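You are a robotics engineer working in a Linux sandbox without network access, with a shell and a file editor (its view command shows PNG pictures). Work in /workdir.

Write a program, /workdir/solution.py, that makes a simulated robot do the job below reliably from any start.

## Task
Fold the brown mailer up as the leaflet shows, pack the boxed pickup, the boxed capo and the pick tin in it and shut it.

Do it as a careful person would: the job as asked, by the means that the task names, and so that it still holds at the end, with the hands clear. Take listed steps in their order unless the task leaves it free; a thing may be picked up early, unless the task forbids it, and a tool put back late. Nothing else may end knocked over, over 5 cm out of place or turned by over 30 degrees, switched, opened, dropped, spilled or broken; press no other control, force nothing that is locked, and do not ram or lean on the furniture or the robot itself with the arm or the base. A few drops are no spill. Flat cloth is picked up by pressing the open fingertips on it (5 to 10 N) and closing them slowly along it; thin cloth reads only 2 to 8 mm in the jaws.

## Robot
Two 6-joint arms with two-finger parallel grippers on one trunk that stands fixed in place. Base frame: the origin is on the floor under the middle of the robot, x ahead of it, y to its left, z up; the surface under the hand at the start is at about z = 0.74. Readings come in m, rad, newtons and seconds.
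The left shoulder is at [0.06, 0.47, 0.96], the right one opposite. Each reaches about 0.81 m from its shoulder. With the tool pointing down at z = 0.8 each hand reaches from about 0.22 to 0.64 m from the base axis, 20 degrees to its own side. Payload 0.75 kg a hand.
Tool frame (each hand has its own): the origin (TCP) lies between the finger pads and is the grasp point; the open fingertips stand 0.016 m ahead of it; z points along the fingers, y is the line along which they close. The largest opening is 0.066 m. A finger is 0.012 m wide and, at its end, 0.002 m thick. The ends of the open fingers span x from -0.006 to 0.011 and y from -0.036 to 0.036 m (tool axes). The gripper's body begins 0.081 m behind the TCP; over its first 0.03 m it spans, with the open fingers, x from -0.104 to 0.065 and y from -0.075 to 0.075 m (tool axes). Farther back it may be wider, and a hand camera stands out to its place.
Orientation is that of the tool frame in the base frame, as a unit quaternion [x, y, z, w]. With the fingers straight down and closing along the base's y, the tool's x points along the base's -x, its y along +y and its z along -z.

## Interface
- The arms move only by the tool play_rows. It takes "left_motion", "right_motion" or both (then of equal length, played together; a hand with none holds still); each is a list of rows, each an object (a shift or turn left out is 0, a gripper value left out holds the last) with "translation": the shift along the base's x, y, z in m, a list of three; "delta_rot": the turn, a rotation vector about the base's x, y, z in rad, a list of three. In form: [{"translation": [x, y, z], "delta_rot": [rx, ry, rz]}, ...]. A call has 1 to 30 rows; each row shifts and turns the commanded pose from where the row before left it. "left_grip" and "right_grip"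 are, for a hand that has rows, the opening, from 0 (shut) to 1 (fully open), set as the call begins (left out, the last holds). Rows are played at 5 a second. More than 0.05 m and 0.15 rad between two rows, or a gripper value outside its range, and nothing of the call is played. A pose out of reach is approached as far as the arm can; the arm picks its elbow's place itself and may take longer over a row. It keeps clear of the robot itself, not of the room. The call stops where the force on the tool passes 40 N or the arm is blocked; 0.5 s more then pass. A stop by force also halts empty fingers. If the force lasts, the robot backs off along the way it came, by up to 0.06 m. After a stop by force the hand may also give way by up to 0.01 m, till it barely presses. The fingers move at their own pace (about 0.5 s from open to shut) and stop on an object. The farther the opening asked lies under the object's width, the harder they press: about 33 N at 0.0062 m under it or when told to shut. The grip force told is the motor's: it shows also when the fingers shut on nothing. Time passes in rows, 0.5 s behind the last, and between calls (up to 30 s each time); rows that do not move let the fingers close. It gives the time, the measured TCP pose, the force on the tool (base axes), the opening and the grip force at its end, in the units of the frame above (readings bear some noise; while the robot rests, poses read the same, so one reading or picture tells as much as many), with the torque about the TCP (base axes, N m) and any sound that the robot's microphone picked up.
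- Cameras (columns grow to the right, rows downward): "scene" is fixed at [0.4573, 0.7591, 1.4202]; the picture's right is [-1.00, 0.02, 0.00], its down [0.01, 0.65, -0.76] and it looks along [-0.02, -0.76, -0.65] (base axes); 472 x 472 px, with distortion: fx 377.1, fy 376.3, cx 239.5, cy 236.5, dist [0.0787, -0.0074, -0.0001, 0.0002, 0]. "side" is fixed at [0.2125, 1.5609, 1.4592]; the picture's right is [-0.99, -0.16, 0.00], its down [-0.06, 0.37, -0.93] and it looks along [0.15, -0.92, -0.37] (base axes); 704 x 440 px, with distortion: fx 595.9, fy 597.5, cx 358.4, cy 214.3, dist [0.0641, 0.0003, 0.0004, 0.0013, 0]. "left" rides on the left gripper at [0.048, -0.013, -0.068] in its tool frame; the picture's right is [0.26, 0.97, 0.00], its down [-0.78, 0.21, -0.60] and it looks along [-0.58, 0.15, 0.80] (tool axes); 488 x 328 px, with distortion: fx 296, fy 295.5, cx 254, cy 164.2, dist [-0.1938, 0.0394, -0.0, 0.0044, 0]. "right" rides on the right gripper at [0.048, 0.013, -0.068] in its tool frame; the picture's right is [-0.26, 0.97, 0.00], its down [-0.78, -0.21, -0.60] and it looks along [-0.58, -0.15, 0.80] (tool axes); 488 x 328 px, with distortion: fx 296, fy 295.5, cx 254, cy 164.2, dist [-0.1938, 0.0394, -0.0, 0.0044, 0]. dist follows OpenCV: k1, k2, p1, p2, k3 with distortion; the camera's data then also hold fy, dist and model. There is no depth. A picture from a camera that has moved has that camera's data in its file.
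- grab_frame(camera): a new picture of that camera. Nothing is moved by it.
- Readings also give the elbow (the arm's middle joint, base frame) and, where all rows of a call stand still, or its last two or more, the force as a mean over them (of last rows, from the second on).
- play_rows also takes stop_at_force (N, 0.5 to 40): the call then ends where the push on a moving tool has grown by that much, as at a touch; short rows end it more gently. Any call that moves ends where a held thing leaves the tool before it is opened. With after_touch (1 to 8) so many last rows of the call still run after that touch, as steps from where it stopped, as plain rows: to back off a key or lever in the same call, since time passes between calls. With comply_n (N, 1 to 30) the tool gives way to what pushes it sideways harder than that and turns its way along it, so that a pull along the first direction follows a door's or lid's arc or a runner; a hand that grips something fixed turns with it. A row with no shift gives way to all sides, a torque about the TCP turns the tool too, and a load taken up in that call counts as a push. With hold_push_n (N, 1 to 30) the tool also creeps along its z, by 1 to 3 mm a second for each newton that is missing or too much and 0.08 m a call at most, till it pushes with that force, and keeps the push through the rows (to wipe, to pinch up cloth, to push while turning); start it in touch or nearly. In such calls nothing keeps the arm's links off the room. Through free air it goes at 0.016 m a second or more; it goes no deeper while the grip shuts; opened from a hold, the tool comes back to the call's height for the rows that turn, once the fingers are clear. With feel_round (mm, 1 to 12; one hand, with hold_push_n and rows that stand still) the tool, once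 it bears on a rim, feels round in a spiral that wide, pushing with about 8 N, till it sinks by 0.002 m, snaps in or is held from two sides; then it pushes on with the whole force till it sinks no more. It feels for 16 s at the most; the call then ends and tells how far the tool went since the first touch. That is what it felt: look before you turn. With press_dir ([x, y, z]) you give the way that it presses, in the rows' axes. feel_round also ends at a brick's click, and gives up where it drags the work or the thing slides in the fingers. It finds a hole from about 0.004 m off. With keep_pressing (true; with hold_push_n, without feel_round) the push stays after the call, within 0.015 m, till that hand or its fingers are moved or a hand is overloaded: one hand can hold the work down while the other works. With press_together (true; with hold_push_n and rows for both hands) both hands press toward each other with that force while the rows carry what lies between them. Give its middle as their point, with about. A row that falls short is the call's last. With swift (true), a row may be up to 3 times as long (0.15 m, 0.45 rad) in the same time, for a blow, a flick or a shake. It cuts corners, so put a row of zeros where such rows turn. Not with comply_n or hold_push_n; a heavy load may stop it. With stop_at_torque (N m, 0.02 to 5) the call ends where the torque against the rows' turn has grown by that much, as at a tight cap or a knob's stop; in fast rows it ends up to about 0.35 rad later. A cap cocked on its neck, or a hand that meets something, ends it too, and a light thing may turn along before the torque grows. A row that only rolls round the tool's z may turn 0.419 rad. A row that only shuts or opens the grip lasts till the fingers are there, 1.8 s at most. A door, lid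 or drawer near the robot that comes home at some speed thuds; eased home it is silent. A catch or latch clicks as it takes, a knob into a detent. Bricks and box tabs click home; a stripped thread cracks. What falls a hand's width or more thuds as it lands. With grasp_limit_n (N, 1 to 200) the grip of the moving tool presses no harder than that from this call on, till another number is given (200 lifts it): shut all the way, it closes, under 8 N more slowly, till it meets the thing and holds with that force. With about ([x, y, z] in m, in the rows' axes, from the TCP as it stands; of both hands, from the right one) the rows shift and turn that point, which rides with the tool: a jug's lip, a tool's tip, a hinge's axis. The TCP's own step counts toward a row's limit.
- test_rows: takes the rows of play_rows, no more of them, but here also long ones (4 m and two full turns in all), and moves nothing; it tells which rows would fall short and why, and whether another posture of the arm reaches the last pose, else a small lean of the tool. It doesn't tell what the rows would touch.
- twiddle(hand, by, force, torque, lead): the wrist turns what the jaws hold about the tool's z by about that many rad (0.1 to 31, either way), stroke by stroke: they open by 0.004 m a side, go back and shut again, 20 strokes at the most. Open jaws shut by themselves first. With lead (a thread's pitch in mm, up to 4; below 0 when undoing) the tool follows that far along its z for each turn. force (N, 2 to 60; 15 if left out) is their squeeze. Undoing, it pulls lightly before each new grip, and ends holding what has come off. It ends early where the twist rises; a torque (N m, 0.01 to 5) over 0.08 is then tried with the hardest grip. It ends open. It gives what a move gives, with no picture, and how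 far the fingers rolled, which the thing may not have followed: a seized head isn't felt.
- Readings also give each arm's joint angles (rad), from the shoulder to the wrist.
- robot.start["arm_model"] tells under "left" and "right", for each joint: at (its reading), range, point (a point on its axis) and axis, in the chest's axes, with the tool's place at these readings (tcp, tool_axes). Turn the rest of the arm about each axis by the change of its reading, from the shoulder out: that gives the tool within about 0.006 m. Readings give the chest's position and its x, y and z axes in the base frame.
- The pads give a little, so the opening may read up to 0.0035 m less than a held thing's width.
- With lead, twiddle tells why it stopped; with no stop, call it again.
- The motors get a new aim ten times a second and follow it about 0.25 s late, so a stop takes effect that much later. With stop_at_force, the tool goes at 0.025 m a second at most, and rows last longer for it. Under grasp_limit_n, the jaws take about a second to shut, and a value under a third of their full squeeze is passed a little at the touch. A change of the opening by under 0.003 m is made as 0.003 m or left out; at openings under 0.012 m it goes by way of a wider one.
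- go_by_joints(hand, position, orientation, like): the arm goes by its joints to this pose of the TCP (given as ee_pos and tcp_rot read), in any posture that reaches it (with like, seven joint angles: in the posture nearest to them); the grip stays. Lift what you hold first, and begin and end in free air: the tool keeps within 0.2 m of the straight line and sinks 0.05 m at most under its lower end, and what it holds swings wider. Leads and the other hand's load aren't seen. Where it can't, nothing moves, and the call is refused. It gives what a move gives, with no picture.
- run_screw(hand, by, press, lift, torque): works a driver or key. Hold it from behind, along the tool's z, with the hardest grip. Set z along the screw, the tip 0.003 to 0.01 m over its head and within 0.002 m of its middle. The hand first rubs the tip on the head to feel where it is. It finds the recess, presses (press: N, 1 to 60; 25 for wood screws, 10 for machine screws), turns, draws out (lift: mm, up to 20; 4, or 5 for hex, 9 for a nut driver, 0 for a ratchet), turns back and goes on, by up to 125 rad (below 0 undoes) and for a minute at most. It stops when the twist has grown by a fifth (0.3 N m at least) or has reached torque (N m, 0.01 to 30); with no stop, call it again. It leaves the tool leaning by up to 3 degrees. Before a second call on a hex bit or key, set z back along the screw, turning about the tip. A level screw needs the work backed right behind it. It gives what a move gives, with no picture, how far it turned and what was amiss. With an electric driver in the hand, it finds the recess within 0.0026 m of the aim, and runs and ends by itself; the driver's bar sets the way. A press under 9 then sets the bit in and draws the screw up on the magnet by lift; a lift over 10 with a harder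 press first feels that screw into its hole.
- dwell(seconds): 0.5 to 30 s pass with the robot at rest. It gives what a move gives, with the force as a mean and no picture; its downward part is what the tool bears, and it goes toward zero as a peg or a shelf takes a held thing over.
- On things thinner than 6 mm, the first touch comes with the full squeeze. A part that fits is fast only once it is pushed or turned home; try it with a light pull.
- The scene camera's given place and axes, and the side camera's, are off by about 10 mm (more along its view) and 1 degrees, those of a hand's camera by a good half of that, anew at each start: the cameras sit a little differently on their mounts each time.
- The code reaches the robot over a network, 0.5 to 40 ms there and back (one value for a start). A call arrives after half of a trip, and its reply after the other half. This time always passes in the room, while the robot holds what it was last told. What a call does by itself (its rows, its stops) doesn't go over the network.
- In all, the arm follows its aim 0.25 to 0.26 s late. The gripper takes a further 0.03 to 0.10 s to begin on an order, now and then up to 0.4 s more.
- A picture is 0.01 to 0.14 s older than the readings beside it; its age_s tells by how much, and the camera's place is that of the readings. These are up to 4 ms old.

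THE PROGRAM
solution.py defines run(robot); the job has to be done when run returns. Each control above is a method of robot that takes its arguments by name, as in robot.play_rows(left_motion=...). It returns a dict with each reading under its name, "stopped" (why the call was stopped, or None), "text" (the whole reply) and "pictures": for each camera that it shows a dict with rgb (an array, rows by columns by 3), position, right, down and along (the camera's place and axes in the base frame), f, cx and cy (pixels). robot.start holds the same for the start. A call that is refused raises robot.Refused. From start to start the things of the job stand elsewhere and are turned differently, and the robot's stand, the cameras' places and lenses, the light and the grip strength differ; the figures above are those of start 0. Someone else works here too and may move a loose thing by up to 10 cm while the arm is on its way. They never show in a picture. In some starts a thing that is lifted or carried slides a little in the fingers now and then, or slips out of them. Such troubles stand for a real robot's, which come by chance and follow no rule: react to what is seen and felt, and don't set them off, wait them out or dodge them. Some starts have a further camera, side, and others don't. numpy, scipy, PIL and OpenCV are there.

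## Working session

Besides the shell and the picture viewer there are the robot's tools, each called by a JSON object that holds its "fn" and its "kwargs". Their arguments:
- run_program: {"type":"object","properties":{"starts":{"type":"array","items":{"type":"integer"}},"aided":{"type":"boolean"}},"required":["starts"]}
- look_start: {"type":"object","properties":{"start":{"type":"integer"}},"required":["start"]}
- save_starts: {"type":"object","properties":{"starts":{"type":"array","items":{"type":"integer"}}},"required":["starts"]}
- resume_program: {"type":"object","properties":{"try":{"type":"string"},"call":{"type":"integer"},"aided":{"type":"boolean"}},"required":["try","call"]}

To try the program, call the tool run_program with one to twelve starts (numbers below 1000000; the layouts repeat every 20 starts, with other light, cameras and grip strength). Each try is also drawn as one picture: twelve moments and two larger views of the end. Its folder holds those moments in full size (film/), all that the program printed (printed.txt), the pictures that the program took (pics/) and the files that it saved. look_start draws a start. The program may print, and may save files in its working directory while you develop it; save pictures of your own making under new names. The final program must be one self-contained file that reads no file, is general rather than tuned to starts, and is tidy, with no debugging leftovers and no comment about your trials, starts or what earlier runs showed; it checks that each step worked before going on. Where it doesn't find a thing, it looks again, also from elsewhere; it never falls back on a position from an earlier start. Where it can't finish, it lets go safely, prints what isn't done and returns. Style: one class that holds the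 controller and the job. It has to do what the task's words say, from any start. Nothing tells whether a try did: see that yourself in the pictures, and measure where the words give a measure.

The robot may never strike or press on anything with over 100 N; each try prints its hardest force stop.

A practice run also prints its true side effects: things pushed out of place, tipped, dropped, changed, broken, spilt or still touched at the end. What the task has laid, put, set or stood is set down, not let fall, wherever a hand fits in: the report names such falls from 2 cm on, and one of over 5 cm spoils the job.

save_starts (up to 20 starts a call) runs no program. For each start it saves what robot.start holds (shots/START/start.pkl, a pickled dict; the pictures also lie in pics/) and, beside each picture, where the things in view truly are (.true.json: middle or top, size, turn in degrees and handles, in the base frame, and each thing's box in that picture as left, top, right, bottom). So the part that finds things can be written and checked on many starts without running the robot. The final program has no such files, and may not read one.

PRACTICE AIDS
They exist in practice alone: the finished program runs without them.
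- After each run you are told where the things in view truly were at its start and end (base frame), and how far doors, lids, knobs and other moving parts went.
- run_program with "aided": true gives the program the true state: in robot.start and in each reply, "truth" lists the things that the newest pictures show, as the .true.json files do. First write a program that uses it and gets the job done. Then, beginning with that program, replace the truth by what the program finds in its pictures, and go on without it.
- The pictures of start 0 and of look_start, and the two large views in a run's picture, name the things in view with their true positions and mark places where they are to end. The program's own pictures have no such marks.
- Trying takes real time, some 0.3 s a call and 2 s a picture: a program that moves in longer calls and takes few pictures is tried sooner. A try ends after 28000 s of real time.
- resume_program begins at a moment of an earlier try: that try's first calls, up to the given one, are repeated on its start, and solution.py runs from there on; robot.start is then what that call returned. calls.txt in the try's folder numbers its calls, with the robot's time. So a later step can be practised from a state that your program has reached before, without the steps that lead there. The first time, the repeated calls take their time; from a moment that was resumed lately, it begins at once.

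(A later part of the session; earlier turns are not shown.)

```bash
cd /workdir; cat src/d_job.py
```

```text
    # ---- the job

    def lies_at(self, spot, within=(10, 10, 3.5)):
        return (abs(spot_of(self.box) - spot) < within).all()

    def expect(self, hand, panel, least):
        """Look whether a panel stands at the angle that it should have reached."""
        self.unsure.add(panel)
        self.look(hand)
        if self.folds[panel] < least:
            raise Trouble(f'the {panel} panel stands at {self.folds[panel]:.0f} degrees')

    def hold_ear(self, grip):
        """Take the mailer by its left back ear; if it has tipped back, set its floor down."""
        if 'left' not in self.pinching:
            self.pinch('left', self.on_panel('left back ear', grip))
            if self.folds['floor'] > 3:
                self.turn('left', 'left back ear', 'floor', 0)

    def bring(self, hand, spot):
        """Carry the mailer to a spot with the hand that pinches it, and look with the other."""
        for _ in range(3):
            if not self.lies_at(spot, (5, 5, 2)):
                self.park(OTHER[hand])
                self.carry(hand, np.array(spot))
            self.look(OTHER[hand])
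            if self.lies_at(spot, (7, 7, 2.5)):
                return
        if not self.lies_at(spot, (14, 14, 5)):
            raise Trouble('the mailer does not come along')

    def bring_by_ear(self, grip, spot):
        if not self.lies_at(spot):
            self.hold_ear(grip)
            self.bring('left', spot)

    def bring_by_wall(self, spot):
        if 'right' not in self.pinching:
            self.hold_wall('right')
        self.bring('right', spot)

    def lay_out(self, within=(18, 18, 6)):
        """Bring the blank to where both hands reach its flaps."""
        for _ in range(6):
            if self.lies_at(FLAT_SPOT, within):
                return
            if self.folds['left back ear'] > 60:
                self.hold_ear(LOW_EAR_GRIP)
                self.bring('left', FLAT_SPOT)
                self.let_go('left', 30)
            else:
                self.drag(np.array(FLAT_SPOT))
            self.park('right')
            self.look('left')
        if not self.lies_at(FLAT_SPOT, (18, 18, 6)):
            raise Trouble('the blank does not slide')

    def survey(self):
        self.calibrate(4)
        self.lay_out((11, 11, 4))
        self.park('right')
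        self.calibrate(7)

    def fold_up(self, hand, panel, holder, *how):
        """Fold a flap up from the table, while the other hand holds the blank down."""
        self.lay_out()
        self.park(hand)
        self.hold(OTHER[hand], self.box @ holder, 13)
        self.look(hand)
        if np.linalg.norm((self.box @ holder - self.goal[OTHER[hand]])[:2, 3]) > 14:
            raise Trouble('the blank has moved')
        self.fold_flat(hand, panel, *how)
        self.expect(hand, panel, 78)
        self.let_go(OTHER[hand])

    def left_back_ear(self):
        self.fold_up('left', 'left back ear', hand_pose((75, 92, CARD), 0, 30, 0), (0, 92), 58.5, 90, 153, 24, 15)

    def right_back_ear(self):
        self.fold_up('right', 'right back ear', hand_pose((-45, 92, CARD), 270, 18, 240), (0, 92), 58.5, -90, 155, 33, 15)

    def left_hook(self):
        self.fold_up('left', 'left top', hand_pose((60, 0, CARD), 0, 30, 0), (0, 0), 74, 90, 170, 20, 5)

    def right_hook(self):
        self.fold_up('right', 'right top', hand_pose((-40, 0, CARD), 270, 20, 150), (0, 0), 74, -90, 170, 25, 5)

    def front_wall(self):
        """Lift the blank by its ear for a finger to go under the front wall; then hold the floor down and fold."""
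        finger, first = self.finger_at('front', (40, 0), -90), np.clip(self.folds['front'] - 15, 0, 35)
        self.park('right')
        self.hold_ear(LOW_EAR_GRIP)
        if spot_of(self.box)[2] < TURNING_SPOT[2] - 10:
            self.carry('left', np.array(TURNING_SPOT))
        self.bring('left', FRONT_SPOT)
        resting = self.goal['left']
        lifted = resting if first else self.box @ spin(X, -5.5, (0, 210, 0)) @ inverse(self.box) @ resting
        self.move('left', lifted, step=4)
        self.travel('right', finger(first + 7, 95, 54, 56), grip=56)
        self.move('right', finger(first + 4, 85, 54, 56), finger(first + 4.5, 56, 54, 56), step=5)
        self.peek('under', 'right')  #DEV
        self.move('left', blend(resting, lifted, 0.4), least=2)
        self.let_go('left', 30)
        self.hold('left', self.box @ hand_pose((40, 28, CARD), 180, 40, 100), 15)
        self.peek('held', 'right')  #DEV
        self.unsure.add('front')
        self.move('right', finger(first + 5, 58, 42), grip=36, least=4)
        self.push_over('right', finger, 69.1, 162, 42, 42, 15, first + 10)
        self.folds.update({'front': 80, 'left front ear': -12, 'right front ear': -12})
        self.expect('right', 'front', 68)
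        self.let_go('left')

    def raise_back(self, top):
        """Fold the half raised back wall further by its pinched ear; bearing down on it keeps the mailer in place."""
        self.move('left', push=-10 * UP, least=2)
        self.turn('left', 'left back ear', 'back', top, step=4)
        self.peek('back up', 'left')  #DEV

    def back_wall(self):
        """Crease the back wall. At first the right fingertips stand before the front wall, or the mailer would slide along."""
        self.park('right')
        self.hold_ear(MIDDLE_EAR_GRIP)
        self.bring('left', BACK_SPOT)
        stop = self.box @ hand_pose((-65, -67, 7), -90, 42, -50)
        self.travel('right', stop @ shift(0, 0, -35), grip=0)
        self.move('right', stop, step=8)
        self.move('left', push=-3 * UP)
        self.turn('left', 'left back ear', 'back', 56, step=4)
        self.peek('half', 'left', 'right')  #DEV
        self.let_go('right', back=80)
        self.park('right')
        self.raise_back(86)
        self.expect('right', 'back', 70)
        self.move('left', push=(0, 0, 0), least=2)
        self.turn('left', 'left back ear', 'back', 46)

    def right_front_ear(self):
        self.park('right')
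        self.hold_ear(MIDDLE_EAR_GRIP)
        self.bring('left', RIGHT_EAR_SPOT)
        self.swing('right', 'right front ear', grip_at(139, -106, 80, 1), 152, 8, {'front': 84})
        self.expect('right', 'right front ear', 70)

    def side_wall(self, hand, raise_slant, roll_slant):
        if self.folds[hand + ' outer'] < 22:
            self.raise_outer(hand, raise_slant)
            self.expect(hand, hand + ' outer', 22)
        self.roll(hand, roll_slant)

    def right_side(self):
        self.bring_by_ear(MIDDLE_EAR_GRIP, RIGHT_WALL_SPOT)
        if 'left' in self.pinching:
            self.let_go('left', 30)
            self.unsure |= {'floor', 'back'}
            self.look('right')
        self.hold_ear(HIGH_EAR_GRIP)
        self.raise_back(97)
        self.folds['back'] = 90
        self.expect('right', 'back', 84)
        self.side_wall('right', 45, 35)
        self.let_go('left', 30, 80)

    def left_front_ear(self):
        self.bring_by_wall(LEFT_EAR_SPOT)
        self.swing('left', 'left front ear', grip_at(-139, -106, 98, 1), 152, 8, {'front': 86})
        self.expect('left', 'left front ear', 70)

    def left_side(self):
        self.bring_by_wall(LEFT_WALL_SPOT)
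        self.side_wall('left', 35, 27)
        for hand in HANDS:
            self.let_go(hand, 30, 70)
        self.park('left')
        self.look('right')

    def pack(self, name):
        if not self.lies_at(PACK_SPOT):
            self.bring_by_wall(PACK_SPOT)
            self.let_go('right', 30, 70)
        self.park('left')
        item, size = self.find_good(name)
        self.pick(name, item, size)
        self.place(name, size)
        place = self.box @ shift(GOODS[name][2], 0, CARD) @ spin(UP, 90)
        top = apply(place, (BLOCK * size * (0.6, 0.6, 1))[BLOCK[:, 2] > 0])
        view = self.peer(top, (200, 300))
        self.noted_good(view, name, [])  #DEV
        if self.share_of(view, cv2.dilate(self.tinted(view, *GOODS[name][1]), np.ones((15, 15))), top) < 0.5:
            raise Trouble(f'the {name} is not in its place')

    def tuck_flap(self):
        self.look('right')
        if not self.lies_at(SHUT_SPOT):
            self.bring_by_wall(SHUT_SPOT)
            self.let_go('right', 30, 60)
        self.steady('right')
        self.swing('left', 'tuck', grip_at(-68, 288, -20, 1), 112, 5, rest=58)
        self.expect('left', 'tuck', 40)

    def steady(self, hand):
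        """Hold the mailer by its front wall, and look with the other hand."""
        if hand not in self.pinching:
            self.park(OTHER[hand])
            self.hold_front(hand, *{'left': (-5, 18), 'right': (25, 28)}[hand])
            self.move(hand, push=-5 * UP, least=2)
            self.look(OTHER[hand])

    def wing(self, hand):
        self.steady(OTHER[hand])
        self.fold_wing(hand)
        self.expect(hand, hand + ' wing', 86)
        self.let_go(OTHER[hand], 30, 32)

    def lid(self):
        self.park('right')
        self.unsure.add('lid')
        self.look('left')
        self.shut('left')
        self.expect('left', 'lid', 85)

    def steps(self):
        return {
            'finding the blank': self.survey,
            'folding the left back ear': self.left_back_ear,
            'folding the right back ear': self.right_back_ear,
            'creasing the left side wall': self.left_hook,
            'creasing the right side wall': self.right_hook,
            'folding the front wall': self.front_wall,
            'creasing the back wall': self.back_wall,
            'folding the right front ear': self.right_front_ear,
            'rolling the right side wall': self.right_side,
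            'folding the left front ear': self.left_front_ear,
            'rolling the left side wall': self.left_side,
            **{f'packing the {name}': functools.partial(self.pack, name) for name in GOODS},
            'folding the tuck flap': self.tuck_flap,
            'folding the left wing': functools.partial(self.wing, 'left'),
            'folding the right wing': functools.partial(self.wing, 'right'),
            'shutting the lid': self.lid}

    def clear_hands(self):
        """Put back what the right hand carries, let go of the mailer and take both hands out of the way."""
        if self.picked_at is not None and self.width('right') > 12:
            self.travel('right', shift(40 * UP) @ self.picked_at, height=115)
            self.set_down(self.picked_at)
        self.picked_at = None
        for hand in HANDS:
            if self.goal[hand][2, 3] < TABLE + 260:
                self.let_go(hand, min(self.width(hand) + 24, OPEN), 40)
        for hand in HANDS:
            self.park(hand)
        if self.folds['right inner'] < 45 and ('back' in self.unsure or self.folds['back'] > 4):
            self.unsure |= {'floor', 'back'}

    def succeeds(self, what, step):
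        """Do a step; after a failure, see how things lie and try it again."""
        for attempt in range(TRIES):
            try:
                if attempt:
                    self.clear_hands()
                    if step != self.survey:
                        self.look('left')
                step()
                return True
            except (Trouble, self.robot.Refused) as trouble:
                print(f'Trouble in {what}: {trouble}.')
                self.troubled(trouble)  #DEV
        return False

    def run(self):
        for hand in HANDS:
            self.go_home(hand)
        left = self.steps()
        for what, step in self.steps().items():
            if not self.succeeds(what, step):
                break
            del left[what]
        self.succeeds('taking the hands away', self.clear_hands)
        print('Not done: ' + ', '.join(left) + '.' if left else 'The mailer is folded, packed and shut.')


def run(robot):
    MailerPacker(robot).run()
```

```bash
cd /workdir; cat src/a_head.py; cat src/b_arm.py
```

```text
"""Fold a roll-end mailer from its flat blank, pack three goods in it and shut it.

Lengths are in mm and angles in degrees, but joint angles in rad. A pose is a 4 x 4 matrix; a hand's
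pose has the tool's axes and its origin between the fingertips. The mailer's frame lies on the table
under the middle of its floor, with y toward the lid.
"""
import functools
import itertools
import re

import cv2
import numpy as np
from scipy.ndimage import map_coordinates
from scipy.optimize import least_squares
from scipy.spatial import cKDTree
from scipy.spatial.transform import Rotation

X, Y, UP = np.eye(3)
HANDS = ('left', 'right')
SIDE = {'left': -1, 'right': 1}
OTHER = {'left': 'right', 'right': 'left'}
TABLE = 740.0
OPEN = 66.0
PACK_SLANT = 19
SHUT_SLANT = 12
BOARD = 9.0
TRIES = 4

# Where the mailer has to lie for the hands to reach each part of it: x, y and turn.
FLAT_SPOT = 295, 190, -95
TURNING_SPOT = 345, 160, -55
FRONT_SPOT = 366, 148, -7
BACK_SPOT = 380, 150, -19
RIGHT_EAR_SPOT = 322, 186, -76
RIGHT_WALL_SPOT = 398, 158, -52
LEFT_EAR_SPOT = 405, 152, -72
LEFT_WALL_SPOT = 400, 150, -101
PACK_SPOT = 358, 92, -12
SHUT_SPOT = 352, 140, -85
DRAG_POINTS = [(x, y, 3) for y, half in ((-25, 210), (30, 210), (95, 130), (190, 120)) for x in np.linspace(-half, half, 7)]

# The goods: size, tint (the logarithms of red and of blue over green, and their spread) and place along the mailer.
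GOODS = {'boxed pickup': ((100, 45, 22), ((-0.12, 0.34), 0.24), 3),
         'boxed capo': ((85, 36, 18), ((-0.46, -0.15), 0.2), 53.5),
         'pick tin': ((60, 42, 16), ((0.1, -0.78), 0.3), -50.5)}
GOODS_AREAS = (390, -200), (500, -130), (310, -260), (330, -70), (460, -280), (360, 80), (390, -200)


class Trouble(Exception):
    """A step did not work."""


def unit(v):
    v = np.asarray(v, float)
    return v / np.linalg.norm(v, axis=-1, keepdims=True)


def cos_sin(angle):
    return np.cos(np.radians(angle)), np.sin(np.radians(angle))


def pose_of(rot=np.eye(3), origin=(0, 0, 0)):
    shape = np.broadcast_shapes(np.shape(rot)[:-2], np.shape(origin)[:-1])
    pose = np.zeros(shape + (4, 4))
    pose[..., :3, :3], pose[..., :3, 3], pose[..., 3, 3] = rot, origin, 1
    return pose


def shift(*by):
    return pose_of(origin=np.asarray(by[0] if len(by) == 1 else by, float))


def spin(axis, angle, about=(0, 0, 0)):
    """The turn by an angle about a line."""
    c, s = cos_sin(np.asarray(angle)[..., None, None])
    cross = np.cross(np.eye(3), unit(axis))
    rot = np.eye(3) + s * cross + (1 - c) * cross @ cross
    return pose_of(rot, np.asarray(about, float) - rot @ np.asarray(about, float))


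def apply(pose, points):
    return np.asarray(points, float) @ np.swapaxes(pose[..., :3, :3], -1, -2) + (
        pose[..., None, :3, 3] if pose.ndim > 2 else pose[:3, 3])


def inverse(pose):
    return np.linalg.inv(pose)


def turn_between(a, b):
    return Rotation.from_matrix(b[:3, :3] @ a[:3, :3].T).as_rotvec()


def blend(a, b, part):
    rot = Rotation.from_rotvec(turn_between(a, b) * part).as_matrix() @ a[:3, :3]
    return pose_of(rot, a[:3, 3] + part * (b[:3, 3] - a[:3, 3]))


def on_table(x, y, yaw):
    return shift(np.stack([x, y, np.full(np.shape(x), TABLE)], -1)) @ spin(UP, yaw)


def spot_of(pose):
    return np.array([pose[0, 3], pose[1, 3], np.degrees(np.arctan2(pose[1, 0], pose[0, 0]))])


def hand_pose(tip, camera, lean=0, toward=0):
    """Fingers down with the camera's side at one bearing, then leant toward another."""
    x = np.array([*cos_sin(camera), 0])
    upright = pose_of(np.c_[x, np.cross(-UP, x), -UP])
    return shift(tip) @ spin([*cos_sin(toward + 90), 0], lean) @ upright


# The blank: for each panel its parent, a point of its crease, the way it points and its outline.
def oblong(x0, x1, y0, y1):
    return [(x0, y0), (x1, y0), (x1, y1), (x0, y1)]


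def cut_out():
    ear = [(100, 64.3), (153.5, 64.3), (158.5, 69), (158.5, 113), (133, 126), (100, 128.3)]
    wing = [(92.8, 133), (102, 134.5), (112, 138.7), (122, 145.5), (132, 155.5), (143, 169), (153, 183.5),
            (153, 222.3), (92.8, 243.5)]
    tuck = [(88, 250.2), (87.6, 292), (85.3, 301), (80, 308), (71, 312.3)]
    panels = {
        'floor': (None, (0, 61.6), (0, -1), oblong(-103.2, 103.2, -61.6, 61.6)),
        'front': ('floor', (0, -61.6), (0, -1), oblong(-100, 100, -130.7, -61.6)),
        'back': ('floor', (0, 61.6), (0, 1), oblong(-100, 100, 61.6, 130.5)),
        'lid': ('back', (0, 130.5), (0, 1), oblong(-92.8, 92.8, 130.5, 250.2)),
        'tuck': ('lid', (0, 250.2), (0, 1), tuck + [(-x, y) for x, y in tuck[::-1]])}
    for name, side in SIDE.items():
        for part, parent, crease, outline in (
                ('front ear', 'front', 100, np.multiply(ear, (1, -1))), ('back ear', 'back', 100, ear),
                ('wing', 'lid', 92.8, wing), ('outer', 'floor', 103.2, oblong(103.2, 172.6, -63, 63)),
                ('top', name + ' outer', 172.6, oblong(172.6, 179.1, -58.6, 58.6)),
                ('inner', name + ' top', 179.1, [(179.1, -58.5), (247.3, -56.2), (247.3, 56.2), (179.1, 58.5)])):
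            panels[f'{name} {part}'] = parent, (side * crease, 0), (side, 0), np.multiply(outline, (side, 1))
    return panels


def grid(low, high, step):
    axes = [np.linspace(a, b, int(np.ceil((b - a) / c)) + 1) for a, b, c in np.broadcast(low, high, step)]
    return np.stack(np.meshgrid(*axes), -1).reshape(-1, len(axes))


def fill(outline):
    """Points spread over a panel."""
    outline = np.array(outline, np.float32)
    inside = [p for p in grid(outline.min(0), outline.max(0), 9) if cv2.pointPolygonTest(outline, p, True) > -2]
    return np.c_[inside, np.full(len(inside), CARD / 2)]


def branch(name):
    """The numbers of a panel and of all that hang on it."""
    return [list(PANELS).index(name)] + [number for child in PANELS if PANELS[child][0] == name for number in branch(child)]


BLOCK = grid((-0.5, -0.5, 0), (0.5, 0.5, 1), (0.25, 0.25, 1))
CARD = 3.0
PANELS = cut_out()
BRANCHES = {name: branch(name) for name in PANELS}
PANEL_POINTS = {name: fill(panel[3]) for name, panel in PANELS.items()}


def crease(name, angle):
    """What folding a panel by an angle does to it, in the axes of the flat blank."""
    _, point, way, _ = PANELS[name]
    return spin(np.cross([*way, 0], UP), angle, [*point, CARD / 2])


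def panel_poses(folds):
    poses = {None: np.eye(4)}
    for name, (parent, *_) in PANELS.items():
        poses[name] = poses[parent] @ crease(name, folds[name]) if folds.get(name) else poses[parent]
    return poses


@functools.lru_cache(64)
def stacked_poses(angles):
    poses = panel_poses(dict(zip(PANELS, angles)))
    return np.array([poses[name] for name in PANELS])


def grip_at(x, y, bearing, camera):
    """A pinch on the flat blank: the fingers point along a bearing, the camera to their left (1) or right (-1)."""
    along = np.array([*cos_sin(bearing), 0])
    side = camera * np.cross(UP, along)
    return pose_of(np.c_[side, np.cross(along, side), along], (x, y, CARD / 2))


LOW_EAR_GRIP, MIDDLE_EAR_GRIP, HIGH_EAR_GRIP = grip_at(-132, 96, -8, -1), grip_at(-134, 84, -60, 1), grip_at(-134, 96, -65, 1)

# The arms: waist, shoulder, elbow, forearm roll, wrist pitch and wrist roll.
TCP_TO_TIP = shift(2.5, 0, 16)
WRIST_TO_TOOL = np.array([[0, 0, 1.0], [0, 1, 0], [-1, 0, 0]])
JOINT_STIFFNESS = np.array([75, 265, 227, 14, 37, 14.0]) * 1000
JOINT_SAG = np.array([0, 0.042, 0.021, 0.07, 0.055, 0]) / 1000
JOINT_FRICTION = np.array([0.0028, 0, 0.0073, 0.0027, 0.0034, 0.003])
SHOULDER_FRICTION = 0.03 / 1000
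BEYOND_REACH = -0.1
PLATFORM_EDGE, PLATFORM_TOP = 180, 833
GRIPPER_BLOCKS = np.array([((-27, -76, -118), (23, 76, -91)), ((35, -34, -108), (60, 34, -84)),
                           ((-118, -30, -153), (-27, 30, -106)), ((-35, -35, -246), (30, 35, -118))], float)
GRIPPER_CORNERS = np.array([(x, y, z) for block in GRIPPER_BLOCKS
                            for x in block[:, 0] for y in block[:, 1] for z in block[:, 2]])

GRIPPER_BODY = np.vstack([grid(*block, 18) for block in GRIPPER_BLOCKS])
CLEARANCE = 24
ARM_ERRORS = np.r_[np.radians([1, 1, 1, 2, 2, 1.5]), 8, 8, 8, np.radians([1, 1, 1])]
CAMERA_SHAKE = np.r_[0.7, 0.7, 0.7, np.radians([0.2, 0.2, 0.2])]
EDGE_NOISE = 1.5
SEARCH_SPAN = np.array([132, 168, 49])
BARE_TABLE = (195, -110), (640, 540)
FREE_SPACE = np.array([(1, 0, 530), (1, 0.7, 770)])


def gripper_points(width):
    fingers = [(x * (6 + back / 3), side * (width / 2 + outer * back * 0.3), -back)
               for back in range(0, 73, 12) for x in (-1, 1) for side in (-1, 1) for outer in (0, 1)]
    return np.vstack([GRIPPER_BODY, fingers])


class MailerPacker:
    """The controller of both arms, and the job."""

    def __init__(self, robot):
        self.robot = robot
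        self.reading = robot.start
        self.shoulder, self.links, self.limits = {}, {}, {}
        for hand in HANDS:
            self.read_arm_model(hand, robot.start['arm_model'][hand])
        self.mount = {hand: inverse(self.read_pose(hand)) @ camera_of(robot.start['pictures'][hand]) for hand in HANDS}
        self.errors = {hand: np.zeros(12) for hand in HANDS}
        self.push = {hand: np.zeros(3) for hand in HANDS}
        self.sent, self.goal, self.aim, self.lag = {}, {}, {}, {}
        self.pinching, self.adrift, self.unsure = set(), set(), set()
        self.clicks, self.picked_at = 0, None
        self.blind = {hand: 1.0 * (brightness_of(robot.start['pictures'][hand]['rgb']) < 0.42) for hand in HANDS}
        self.table_tint = np.zeros(2)
        self.random = np.random.default_rng(0)
        self.box = on_table(*FLAT_SPOT)
        self.folds = dict.fromkeys(PANELS, 0.0)

    # ---- kinematics

    def read_arm_model(self, hand, model):
        chest = np.array(self.reading['chest position']) * 1000
        points = np.array(model['point']) * 1000 + chest
        tcp = np.array(model['tcp']) * 1000 + chest
        self.shoulder[hand] = points[1]
        self.links[hand] = np.linalg.norm([points[3] - points[1], points[5] - points[3], tcp - points[5]], axis=1)
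        tool = Rotation.from_matrix(np.transpose(model['tool_axes'])).as_matrix()
        zero = self.joints(hand, pose_of(tool, tcp) @ TCP_TO_TIP) - np.delete(model['at'], 2)
        self.limits[hand] = np.delete(model['range'], 2, axis=0) + (zero * [0, 1, 1, 0, 0, 0])[:, None]

    def joints(self, hand, pose):
        """The joint angles for poses of the fingertips; the elbow's is negative out of reach."""
        upper, fore, tool = self.links[hand]
        wrist = (pose @ inverse(TCP_TO_TIP))[..., :3, 3] - tool * pose[..., :3, 2] - self.shoulder[hand]
        far = np.linalg.norm(wrist, axis=-1)
        bend = np.arccos(np.clip((far ** 2 - upper ** 2 - fore ** 2) / (2 * upper * fore), -1, 1))
        waist = np.arctan2(wrist[..., 1], wrist[..., 0])
        dip = -np.arcsin(wrist[..., 2] / far) - np.arctan2(fore * np.sin(bend), upper + fore * np.cos(bend))
        forearm = spin(UP, np.degrees(waist)) @ spin(Y, np.degrees(dip + bend))
        m = np.swapaxes(forearm[..., :3, :3], -1, -2) @ pose[..., :3, :3] @ WRIST_TO_TOOL.T
        return np.stack([waist, dip, bend - np.maximum(0, far - upper - fore) / 100,
                         np.arctan2(m[..., 1, 0], -m[..., 2, 0]), np.arccos(np.clip(m[..., 0, 0], -1, 1)),
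                         np.arctan2(m[..., 0, 1], m[..., 0, 2])], -1)

    def chain(self, hand, joints):
        """The pose of the fingertips, and each joint's axis and place."""
        rot, place, axes, places = np.eye(3), self.shoulder[hand], [], []
        upper, fore, tool = self.links[hand]
        for axis, angle, length in zip((UP, Y, Y, X, Y, X), joints, (0, upper, fore, 0, 0, tool)):
            axes.append(rot @ axis)
            places.append(place)
            rot = rot @ cv2.Rodrigues(axis * angle)[0]
            place = place + length * rot[:, 0]
        return pose_of(rot @ WRIST_TO_TOOL, place) @ TCP_TO_TIP, np.array(axes), np.array(places)

    def slack(self, hand, poses):
        """How much room (about in rad) a run of poses leaves to the arm's limits and to its platform."""
        q = self.joints(hand, poses)
        q[..., 5] = np.unwrap(q[..., 5], axis=-1)
        low, high = self.limits[hand].T
        corners = apply(poses, GRIPPER_CORNERS)
        platform = np.maximum(corners[..., 0] - PLATFORM_EDGE, corners[..., 2] - PLATFORM_TOP).min(-1)
        return np.min([high[1] - q[..., 1], (q[..., 2] - 0.25) / 2, high[2] - q[..., 2], 2.4 - abs(q[..., 3]),
                       high[4] - q[..., 4], q[..., 4] - 0.1, high[5] - abs(q[..., 5]), (platform - 12) / 200],
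                      axis=(0, -1))

    # ---- readings

    def read_pose(self, hand):
        rot = Rotation.from_quat(self.reading[hand + '_tcp_rot']).as_matrix()
        return pose_of(rot, np.array(self.reading[hand + '_ee_pos']) * 1000) @ TCP_TO_TIP

    def read_joints(self, hand):
        return self.joints(hand, self.read_pose(hand))

    def tip(self, hand):
        """Where the fingertips truly are."""
        return self.chain(hand, self.read_joints(hand) + self.errors[hand][:6])[0]

    def width(self, hand):
        return self.reading[hand + '_gripper_width'] * 1000

    def call(self, control, **arguments):
        reply = getattr(self.robot, control)(**arguments)
        if 'left_ee_pos' in reply:
            self.reading = reply
        self.clicks += reply['text'].count('click')
        return reply

    def wait(self, seconds):
        self.call('dwell', seconds=seconds)

    # ---- motion

    def give(self, hand, joints):
        """Each joint's sag, the band in which its friction holds it, and its lever on the fingertips."""
        pose, axes, places = self.chain(hand, joints)
        weight = np.cross(axes, pose[:3, 3] - 116 * pose[:3, 2] - places)[:, 2]
        band = JOINT_FRICTION + SHOULDER_FRICTION * abs(weight) * np.eye(6)[1]
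        return weight * JOINT_SAG, band, np.cross(axes, pose[:3, 3] - places)

    def resume(self, hand, sent=None):
        """Take up control of a hand from where it stands; after a stop, the robot has aimed it to stay there."""
        joints = self.read_joints(hand)
        sag, band, _ = self.give(hand, joints)
        sent = self.chain(hand, joints + sag)[0] if sent is None else sent
        self.sent[hand], self.goal[hand], self.aim[hand] = sent, self.tip(hand), joints
        self.push[hand] = np.zeros(3)
        self.lag[hand] = np.clip((self.joints(hand, sent) - joints - sag) / band, -1, 1)

    def order(self, hand, pose, push):
        """The pose to send, so that the soft arm comes to a pose and pushes there with a force."""
        joints = self.joints(hand, pose) - self.errors[hand][:6]
        sag, band, levers = self.give(hand, joints)
        aim = joints + levers @ push / JOINT_STIFFNESS
        self.lag[hand] = np.clip(self.lag[hand] + (aim - self.aim[hand]) / 0.0012, -1, 1)
        self.goal[hand], self.aim[hand], self.push[hand] = pose, aim, push
        return self.chain(hand, aim + sag + band * self.lag[hand])[0]

    def rows_to(self, hand, pose, count):
        a, b = self.sent[hand] @ inverse(TCP_TO_TIP), pose @ inverse(TCP_TO_TIP)
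        self.sent[hand] = pose
        return [{'translation': ((b - a)[:3, 3] / count / 1000).tolist(),
                 'delta_rot': (turn_between(a, b) / count).tolist()}] * count

    def steps_between(self, a, b, step, turn):
        return int(np.ceil(max(np.linalg.norm((b - a)[:3, 3]) / step,
                               np.degrees(np.linalg.norm(turn_between(a, b))) / turn, 1e-6)))

    def move_hands(self, ways, step=25, turn=6, push=None, grip=None, squeeze=None, least=1):
        """Lead one hand or both through poses, of which each has as many; a push grows along the first leg."""
        plan = [{hand: (self.goal[hand], self.push[hand]) for hand in ways}]
        for leg in zip(*ways.values()):
            begin = plan[-1]
            count = max(least, *(self.steps_between(begin[hand][0], pose, step, turn) for hand, pose in zip(ways, leg)))
            for part in np.arange(1, count + 1) / count:
                plan.append({})
                for hand, pose in zip(ways, leg):
                    start, force = begin[hand]
                    pose = blend(start, pose, part)
                    if self.slack(hand, pose[None]) < BEYOND_REACH:
                        raise Trouble(f'the {hand} hand cannot reach {pose[:3, 3].round()}')
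                    plan[-1][hand] = pose, force if push is None else force + part * (np.asarray(push, float) - force)
        jaws = {} if grip is None else {'grasp_limit_n': squeeze or 200, **{hand + '_grip': grip / OPEN for hand in ways}}
        self.play(plan[1:], jaws)

    def play(self, plan, jaws, tries=4):
        """Play a list of poses and pushes. Card that only brushes past the jaws does not end it."""
        rows, places = {hand: [] for hand in plan[0]}, []
        for place, targets in enumerate(plan):
            orders = {hand: self.order(hand, *target) for hand, target in targets.items()}
            split = max(self.steps_between(self.sent[hand], pose, 46, 8.4) for hand, pose in orders.items())
            places += [place] * split
            for hand, pose in orders.items():
                rows[hand] += self.rows_to(hand, pose, split)
        for first in range(0, len(places), 30):
            motions = {hand + '_motion': rows[hand][first:first + 30] for hand in rows}
            stopped = self.call('play_rows', **motions, **jaws)['stopped']
            if stopped:
                pressing = {hand: (self.goal[hand], self.push[hand]) for hand in HANDS if hand not in rows and self.push[hand].any()}
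                for hand in HANDS:
                    self.resume(hand)
                    self.adrift.add(hand)
                row = re.search(r'row (\d+).*left the tool', stopped)
                if not row or not tries or self.pinching & set(rows):
                    raise Trouble(f'the arm was stopped: {stopped}')
                for hand, (pose, push) in pressing.items():
                    self.move(hand, pose, push=push, least=2)
                return self.play(plan[places[min(first + int(row[1]), len(places)) - 1]:], jaws, tries - 1)

    def move(self, hand, *way, **how):
        self.move_hands({hand: way or [self.goal[hand]]}, **how)

    def anchor(self, hand, pose, **how):
        """Send a pose outright, so that it is known exactly what the robot aims at."""
        tcp = pose @ inverse(TCP_TO_TIP)
        self.call('go_by_joints', hand=hand, position=(tcp[:3, 3] / 1000).tolist(),
                  orientation=Rotation.from_matrix(tcp[:3, :3]).as_quat().tolist(), **how)
        self.resume(hand, pose)
        self.adrift.discard(hand)

    def go_home(self, hand):
        self.anchor(hand, hand_pose((330, -300 * SIDE[hand], 950), 180))

    def raised(self, hand, pose, height):
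        """A pose over the given one that the arm can take, leaning more toward its shoulder if it must."""
        high = shift(UP * max(0, TABLE + height - pose[2, 3])) @ pose
        axis = np.cross(UP, self.shoulder[hand] - high[:3, 3])
        tries = np.array([spin(axis, angle, high[:3, 3]) @ high for angle in (0, 5, -5, 10, -10, 15, 20, 30, 40)])
        return tries[np.argmax(np.minimum(self.slack(hand, tries[:, None]), 0.06))]

    def route(self, hand, a, b, end):
        """Poses from here to an end by way of two others, turning the wrist the way that its joints allow."""
        qa, qb = self.joints(hand, a), self.joints(hand, b)
        count = max(int(abs(qb - qa).max() / 0.12) + 1, self.steps_between(a, b, 40, 90))
        across = [self.raised(hand, pose_of(self.chain(hand, qa + part * (qb - qa))[0][:3, :3], blend(a, b, part)[:3, 3]), 0)
                  for part in np.arange(1, count + 1) / count]
        return np.array([blend(self.goal[hand], a, part) for part in (0, 0.3, 0.6, 1)] + across
                        + [blend(b, end, part) for part in (0.4, 0.7, 1)])

    def arm_points(self, hand, pose, width):
        """Points spread over a gripper at a pose, and over its forearm."""
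        _, _, places = self.chain(hand, self.joints(hand, pose))
        forearm = np.linspace(places[2], places[4], 20)[:, None] + 28 * np.vstack([np.eye(3), -np.eye(3)])
        return np.vstack([apply(pose, gripper_points(width)), forearm.reshape(-1, 3)])

    def card_points(self, **folds):
        poses = panel_poses({**self.folds, **folds})
        return np.vstack([apply(self.box @ poses[name], points) for name, points in PANEL_POINTS.items()])

    def obstacles(self, hand):
        """The standing panels of the mailer, and the other arm."""
        card, other = self.card_points(), OTHER[hand]
        return cKDTree(np.vstack([card[card[:, 2] > TABLE + 12], self.arm_points(other, self.goal[other], self.width(other))]))

    def crowding(self, hand, poses, obstacles, width):
        """How much nearer to things and to the arm's limits a route comes than its two ends make necessary."""
        points = apply(poses, gripper_points(width))
        room = np.minimum(obstacles.query(points, distance_upper_bound=CLEARANCE)[0].min(1), CLEARANCE)
        room = np.minimum(room, points[:, :len(GRIPPER_BODY), 2].min(1) - TABLE)
        gone = np.cumsum(np.r_[0, np.linalg.norm(np.diff(points[:, 0], axis=0), axis=1)]) / 4
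        short = 0
        for have, enough in ((room, CLEARANCE), (self.slack(hand, poses[:, None]) * 250, 12)):
            need = np.minimum(np.minimum(have[0] + gone, have[-1] + gone[-1] - gone), enough)
            short += (np.maximum(need - have - 2, 0) ** 2).sum()
        return short

    def travel(self, hand, pose, height=110, grip=None):
        """Go up, across and down to a pose, by a way round the mailer and the other hand."""
        corners = self.raised(hand, self.goal[hand], height), self.raised(hand, pose, height)
        obstacles, width = self.obstacles(hand), max(self.width(hand), grip or 0)
        random, detour, least = np.random.default_rng(0), np.zeros((2, 6)), np.inf
        trial = detour
        for _ in range(160):
            trial[:, 2] = np.maximum(trial[:, 2], 0)
            poses = self.route(hand, *(pose_of(Rotation.from_rotvec(by[3:] / 200).as_matrix() @ corner[:3, :3], corner[:3, 3] + by[:3])
                                       for corner, by in zip(corners, trial)), pose)
            crowding = self.crowding(hand, poses, obstacles, width)
            if crowding + (trial ** 2).sum() / 2000 < least:
                least, detour, way = crowding + (trial ** 2).sum() / 2000, trial, poses
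                if crowding < 4:
                    break
            trial = detour + random.normal(0, random.choice((12, 30)), (2, 6)) * (random.random((2, 6)) < 0.5)
        self.move(hand, *way[1:-3], step=40, turn=7.5, push=(0, 0, 0))
        if hand in self.adrift and not self.pinching and not self.push[OTHER[hand]].any() and self.slack(hand, self.sent[hand][None]) > 0.05:
            self.anchor(hand, self.sent[hand], like=list(self.reading[hand + '_joint angles']))
        self.move(hand, pose, step=30, grip=grip)

    def park(self, hand):
        y = max(330, self.box[1, 3] + 270) if hand == 'left' else -280
        self.travel(hand, hand_pose((350, y, 930), 180), height=150)
```

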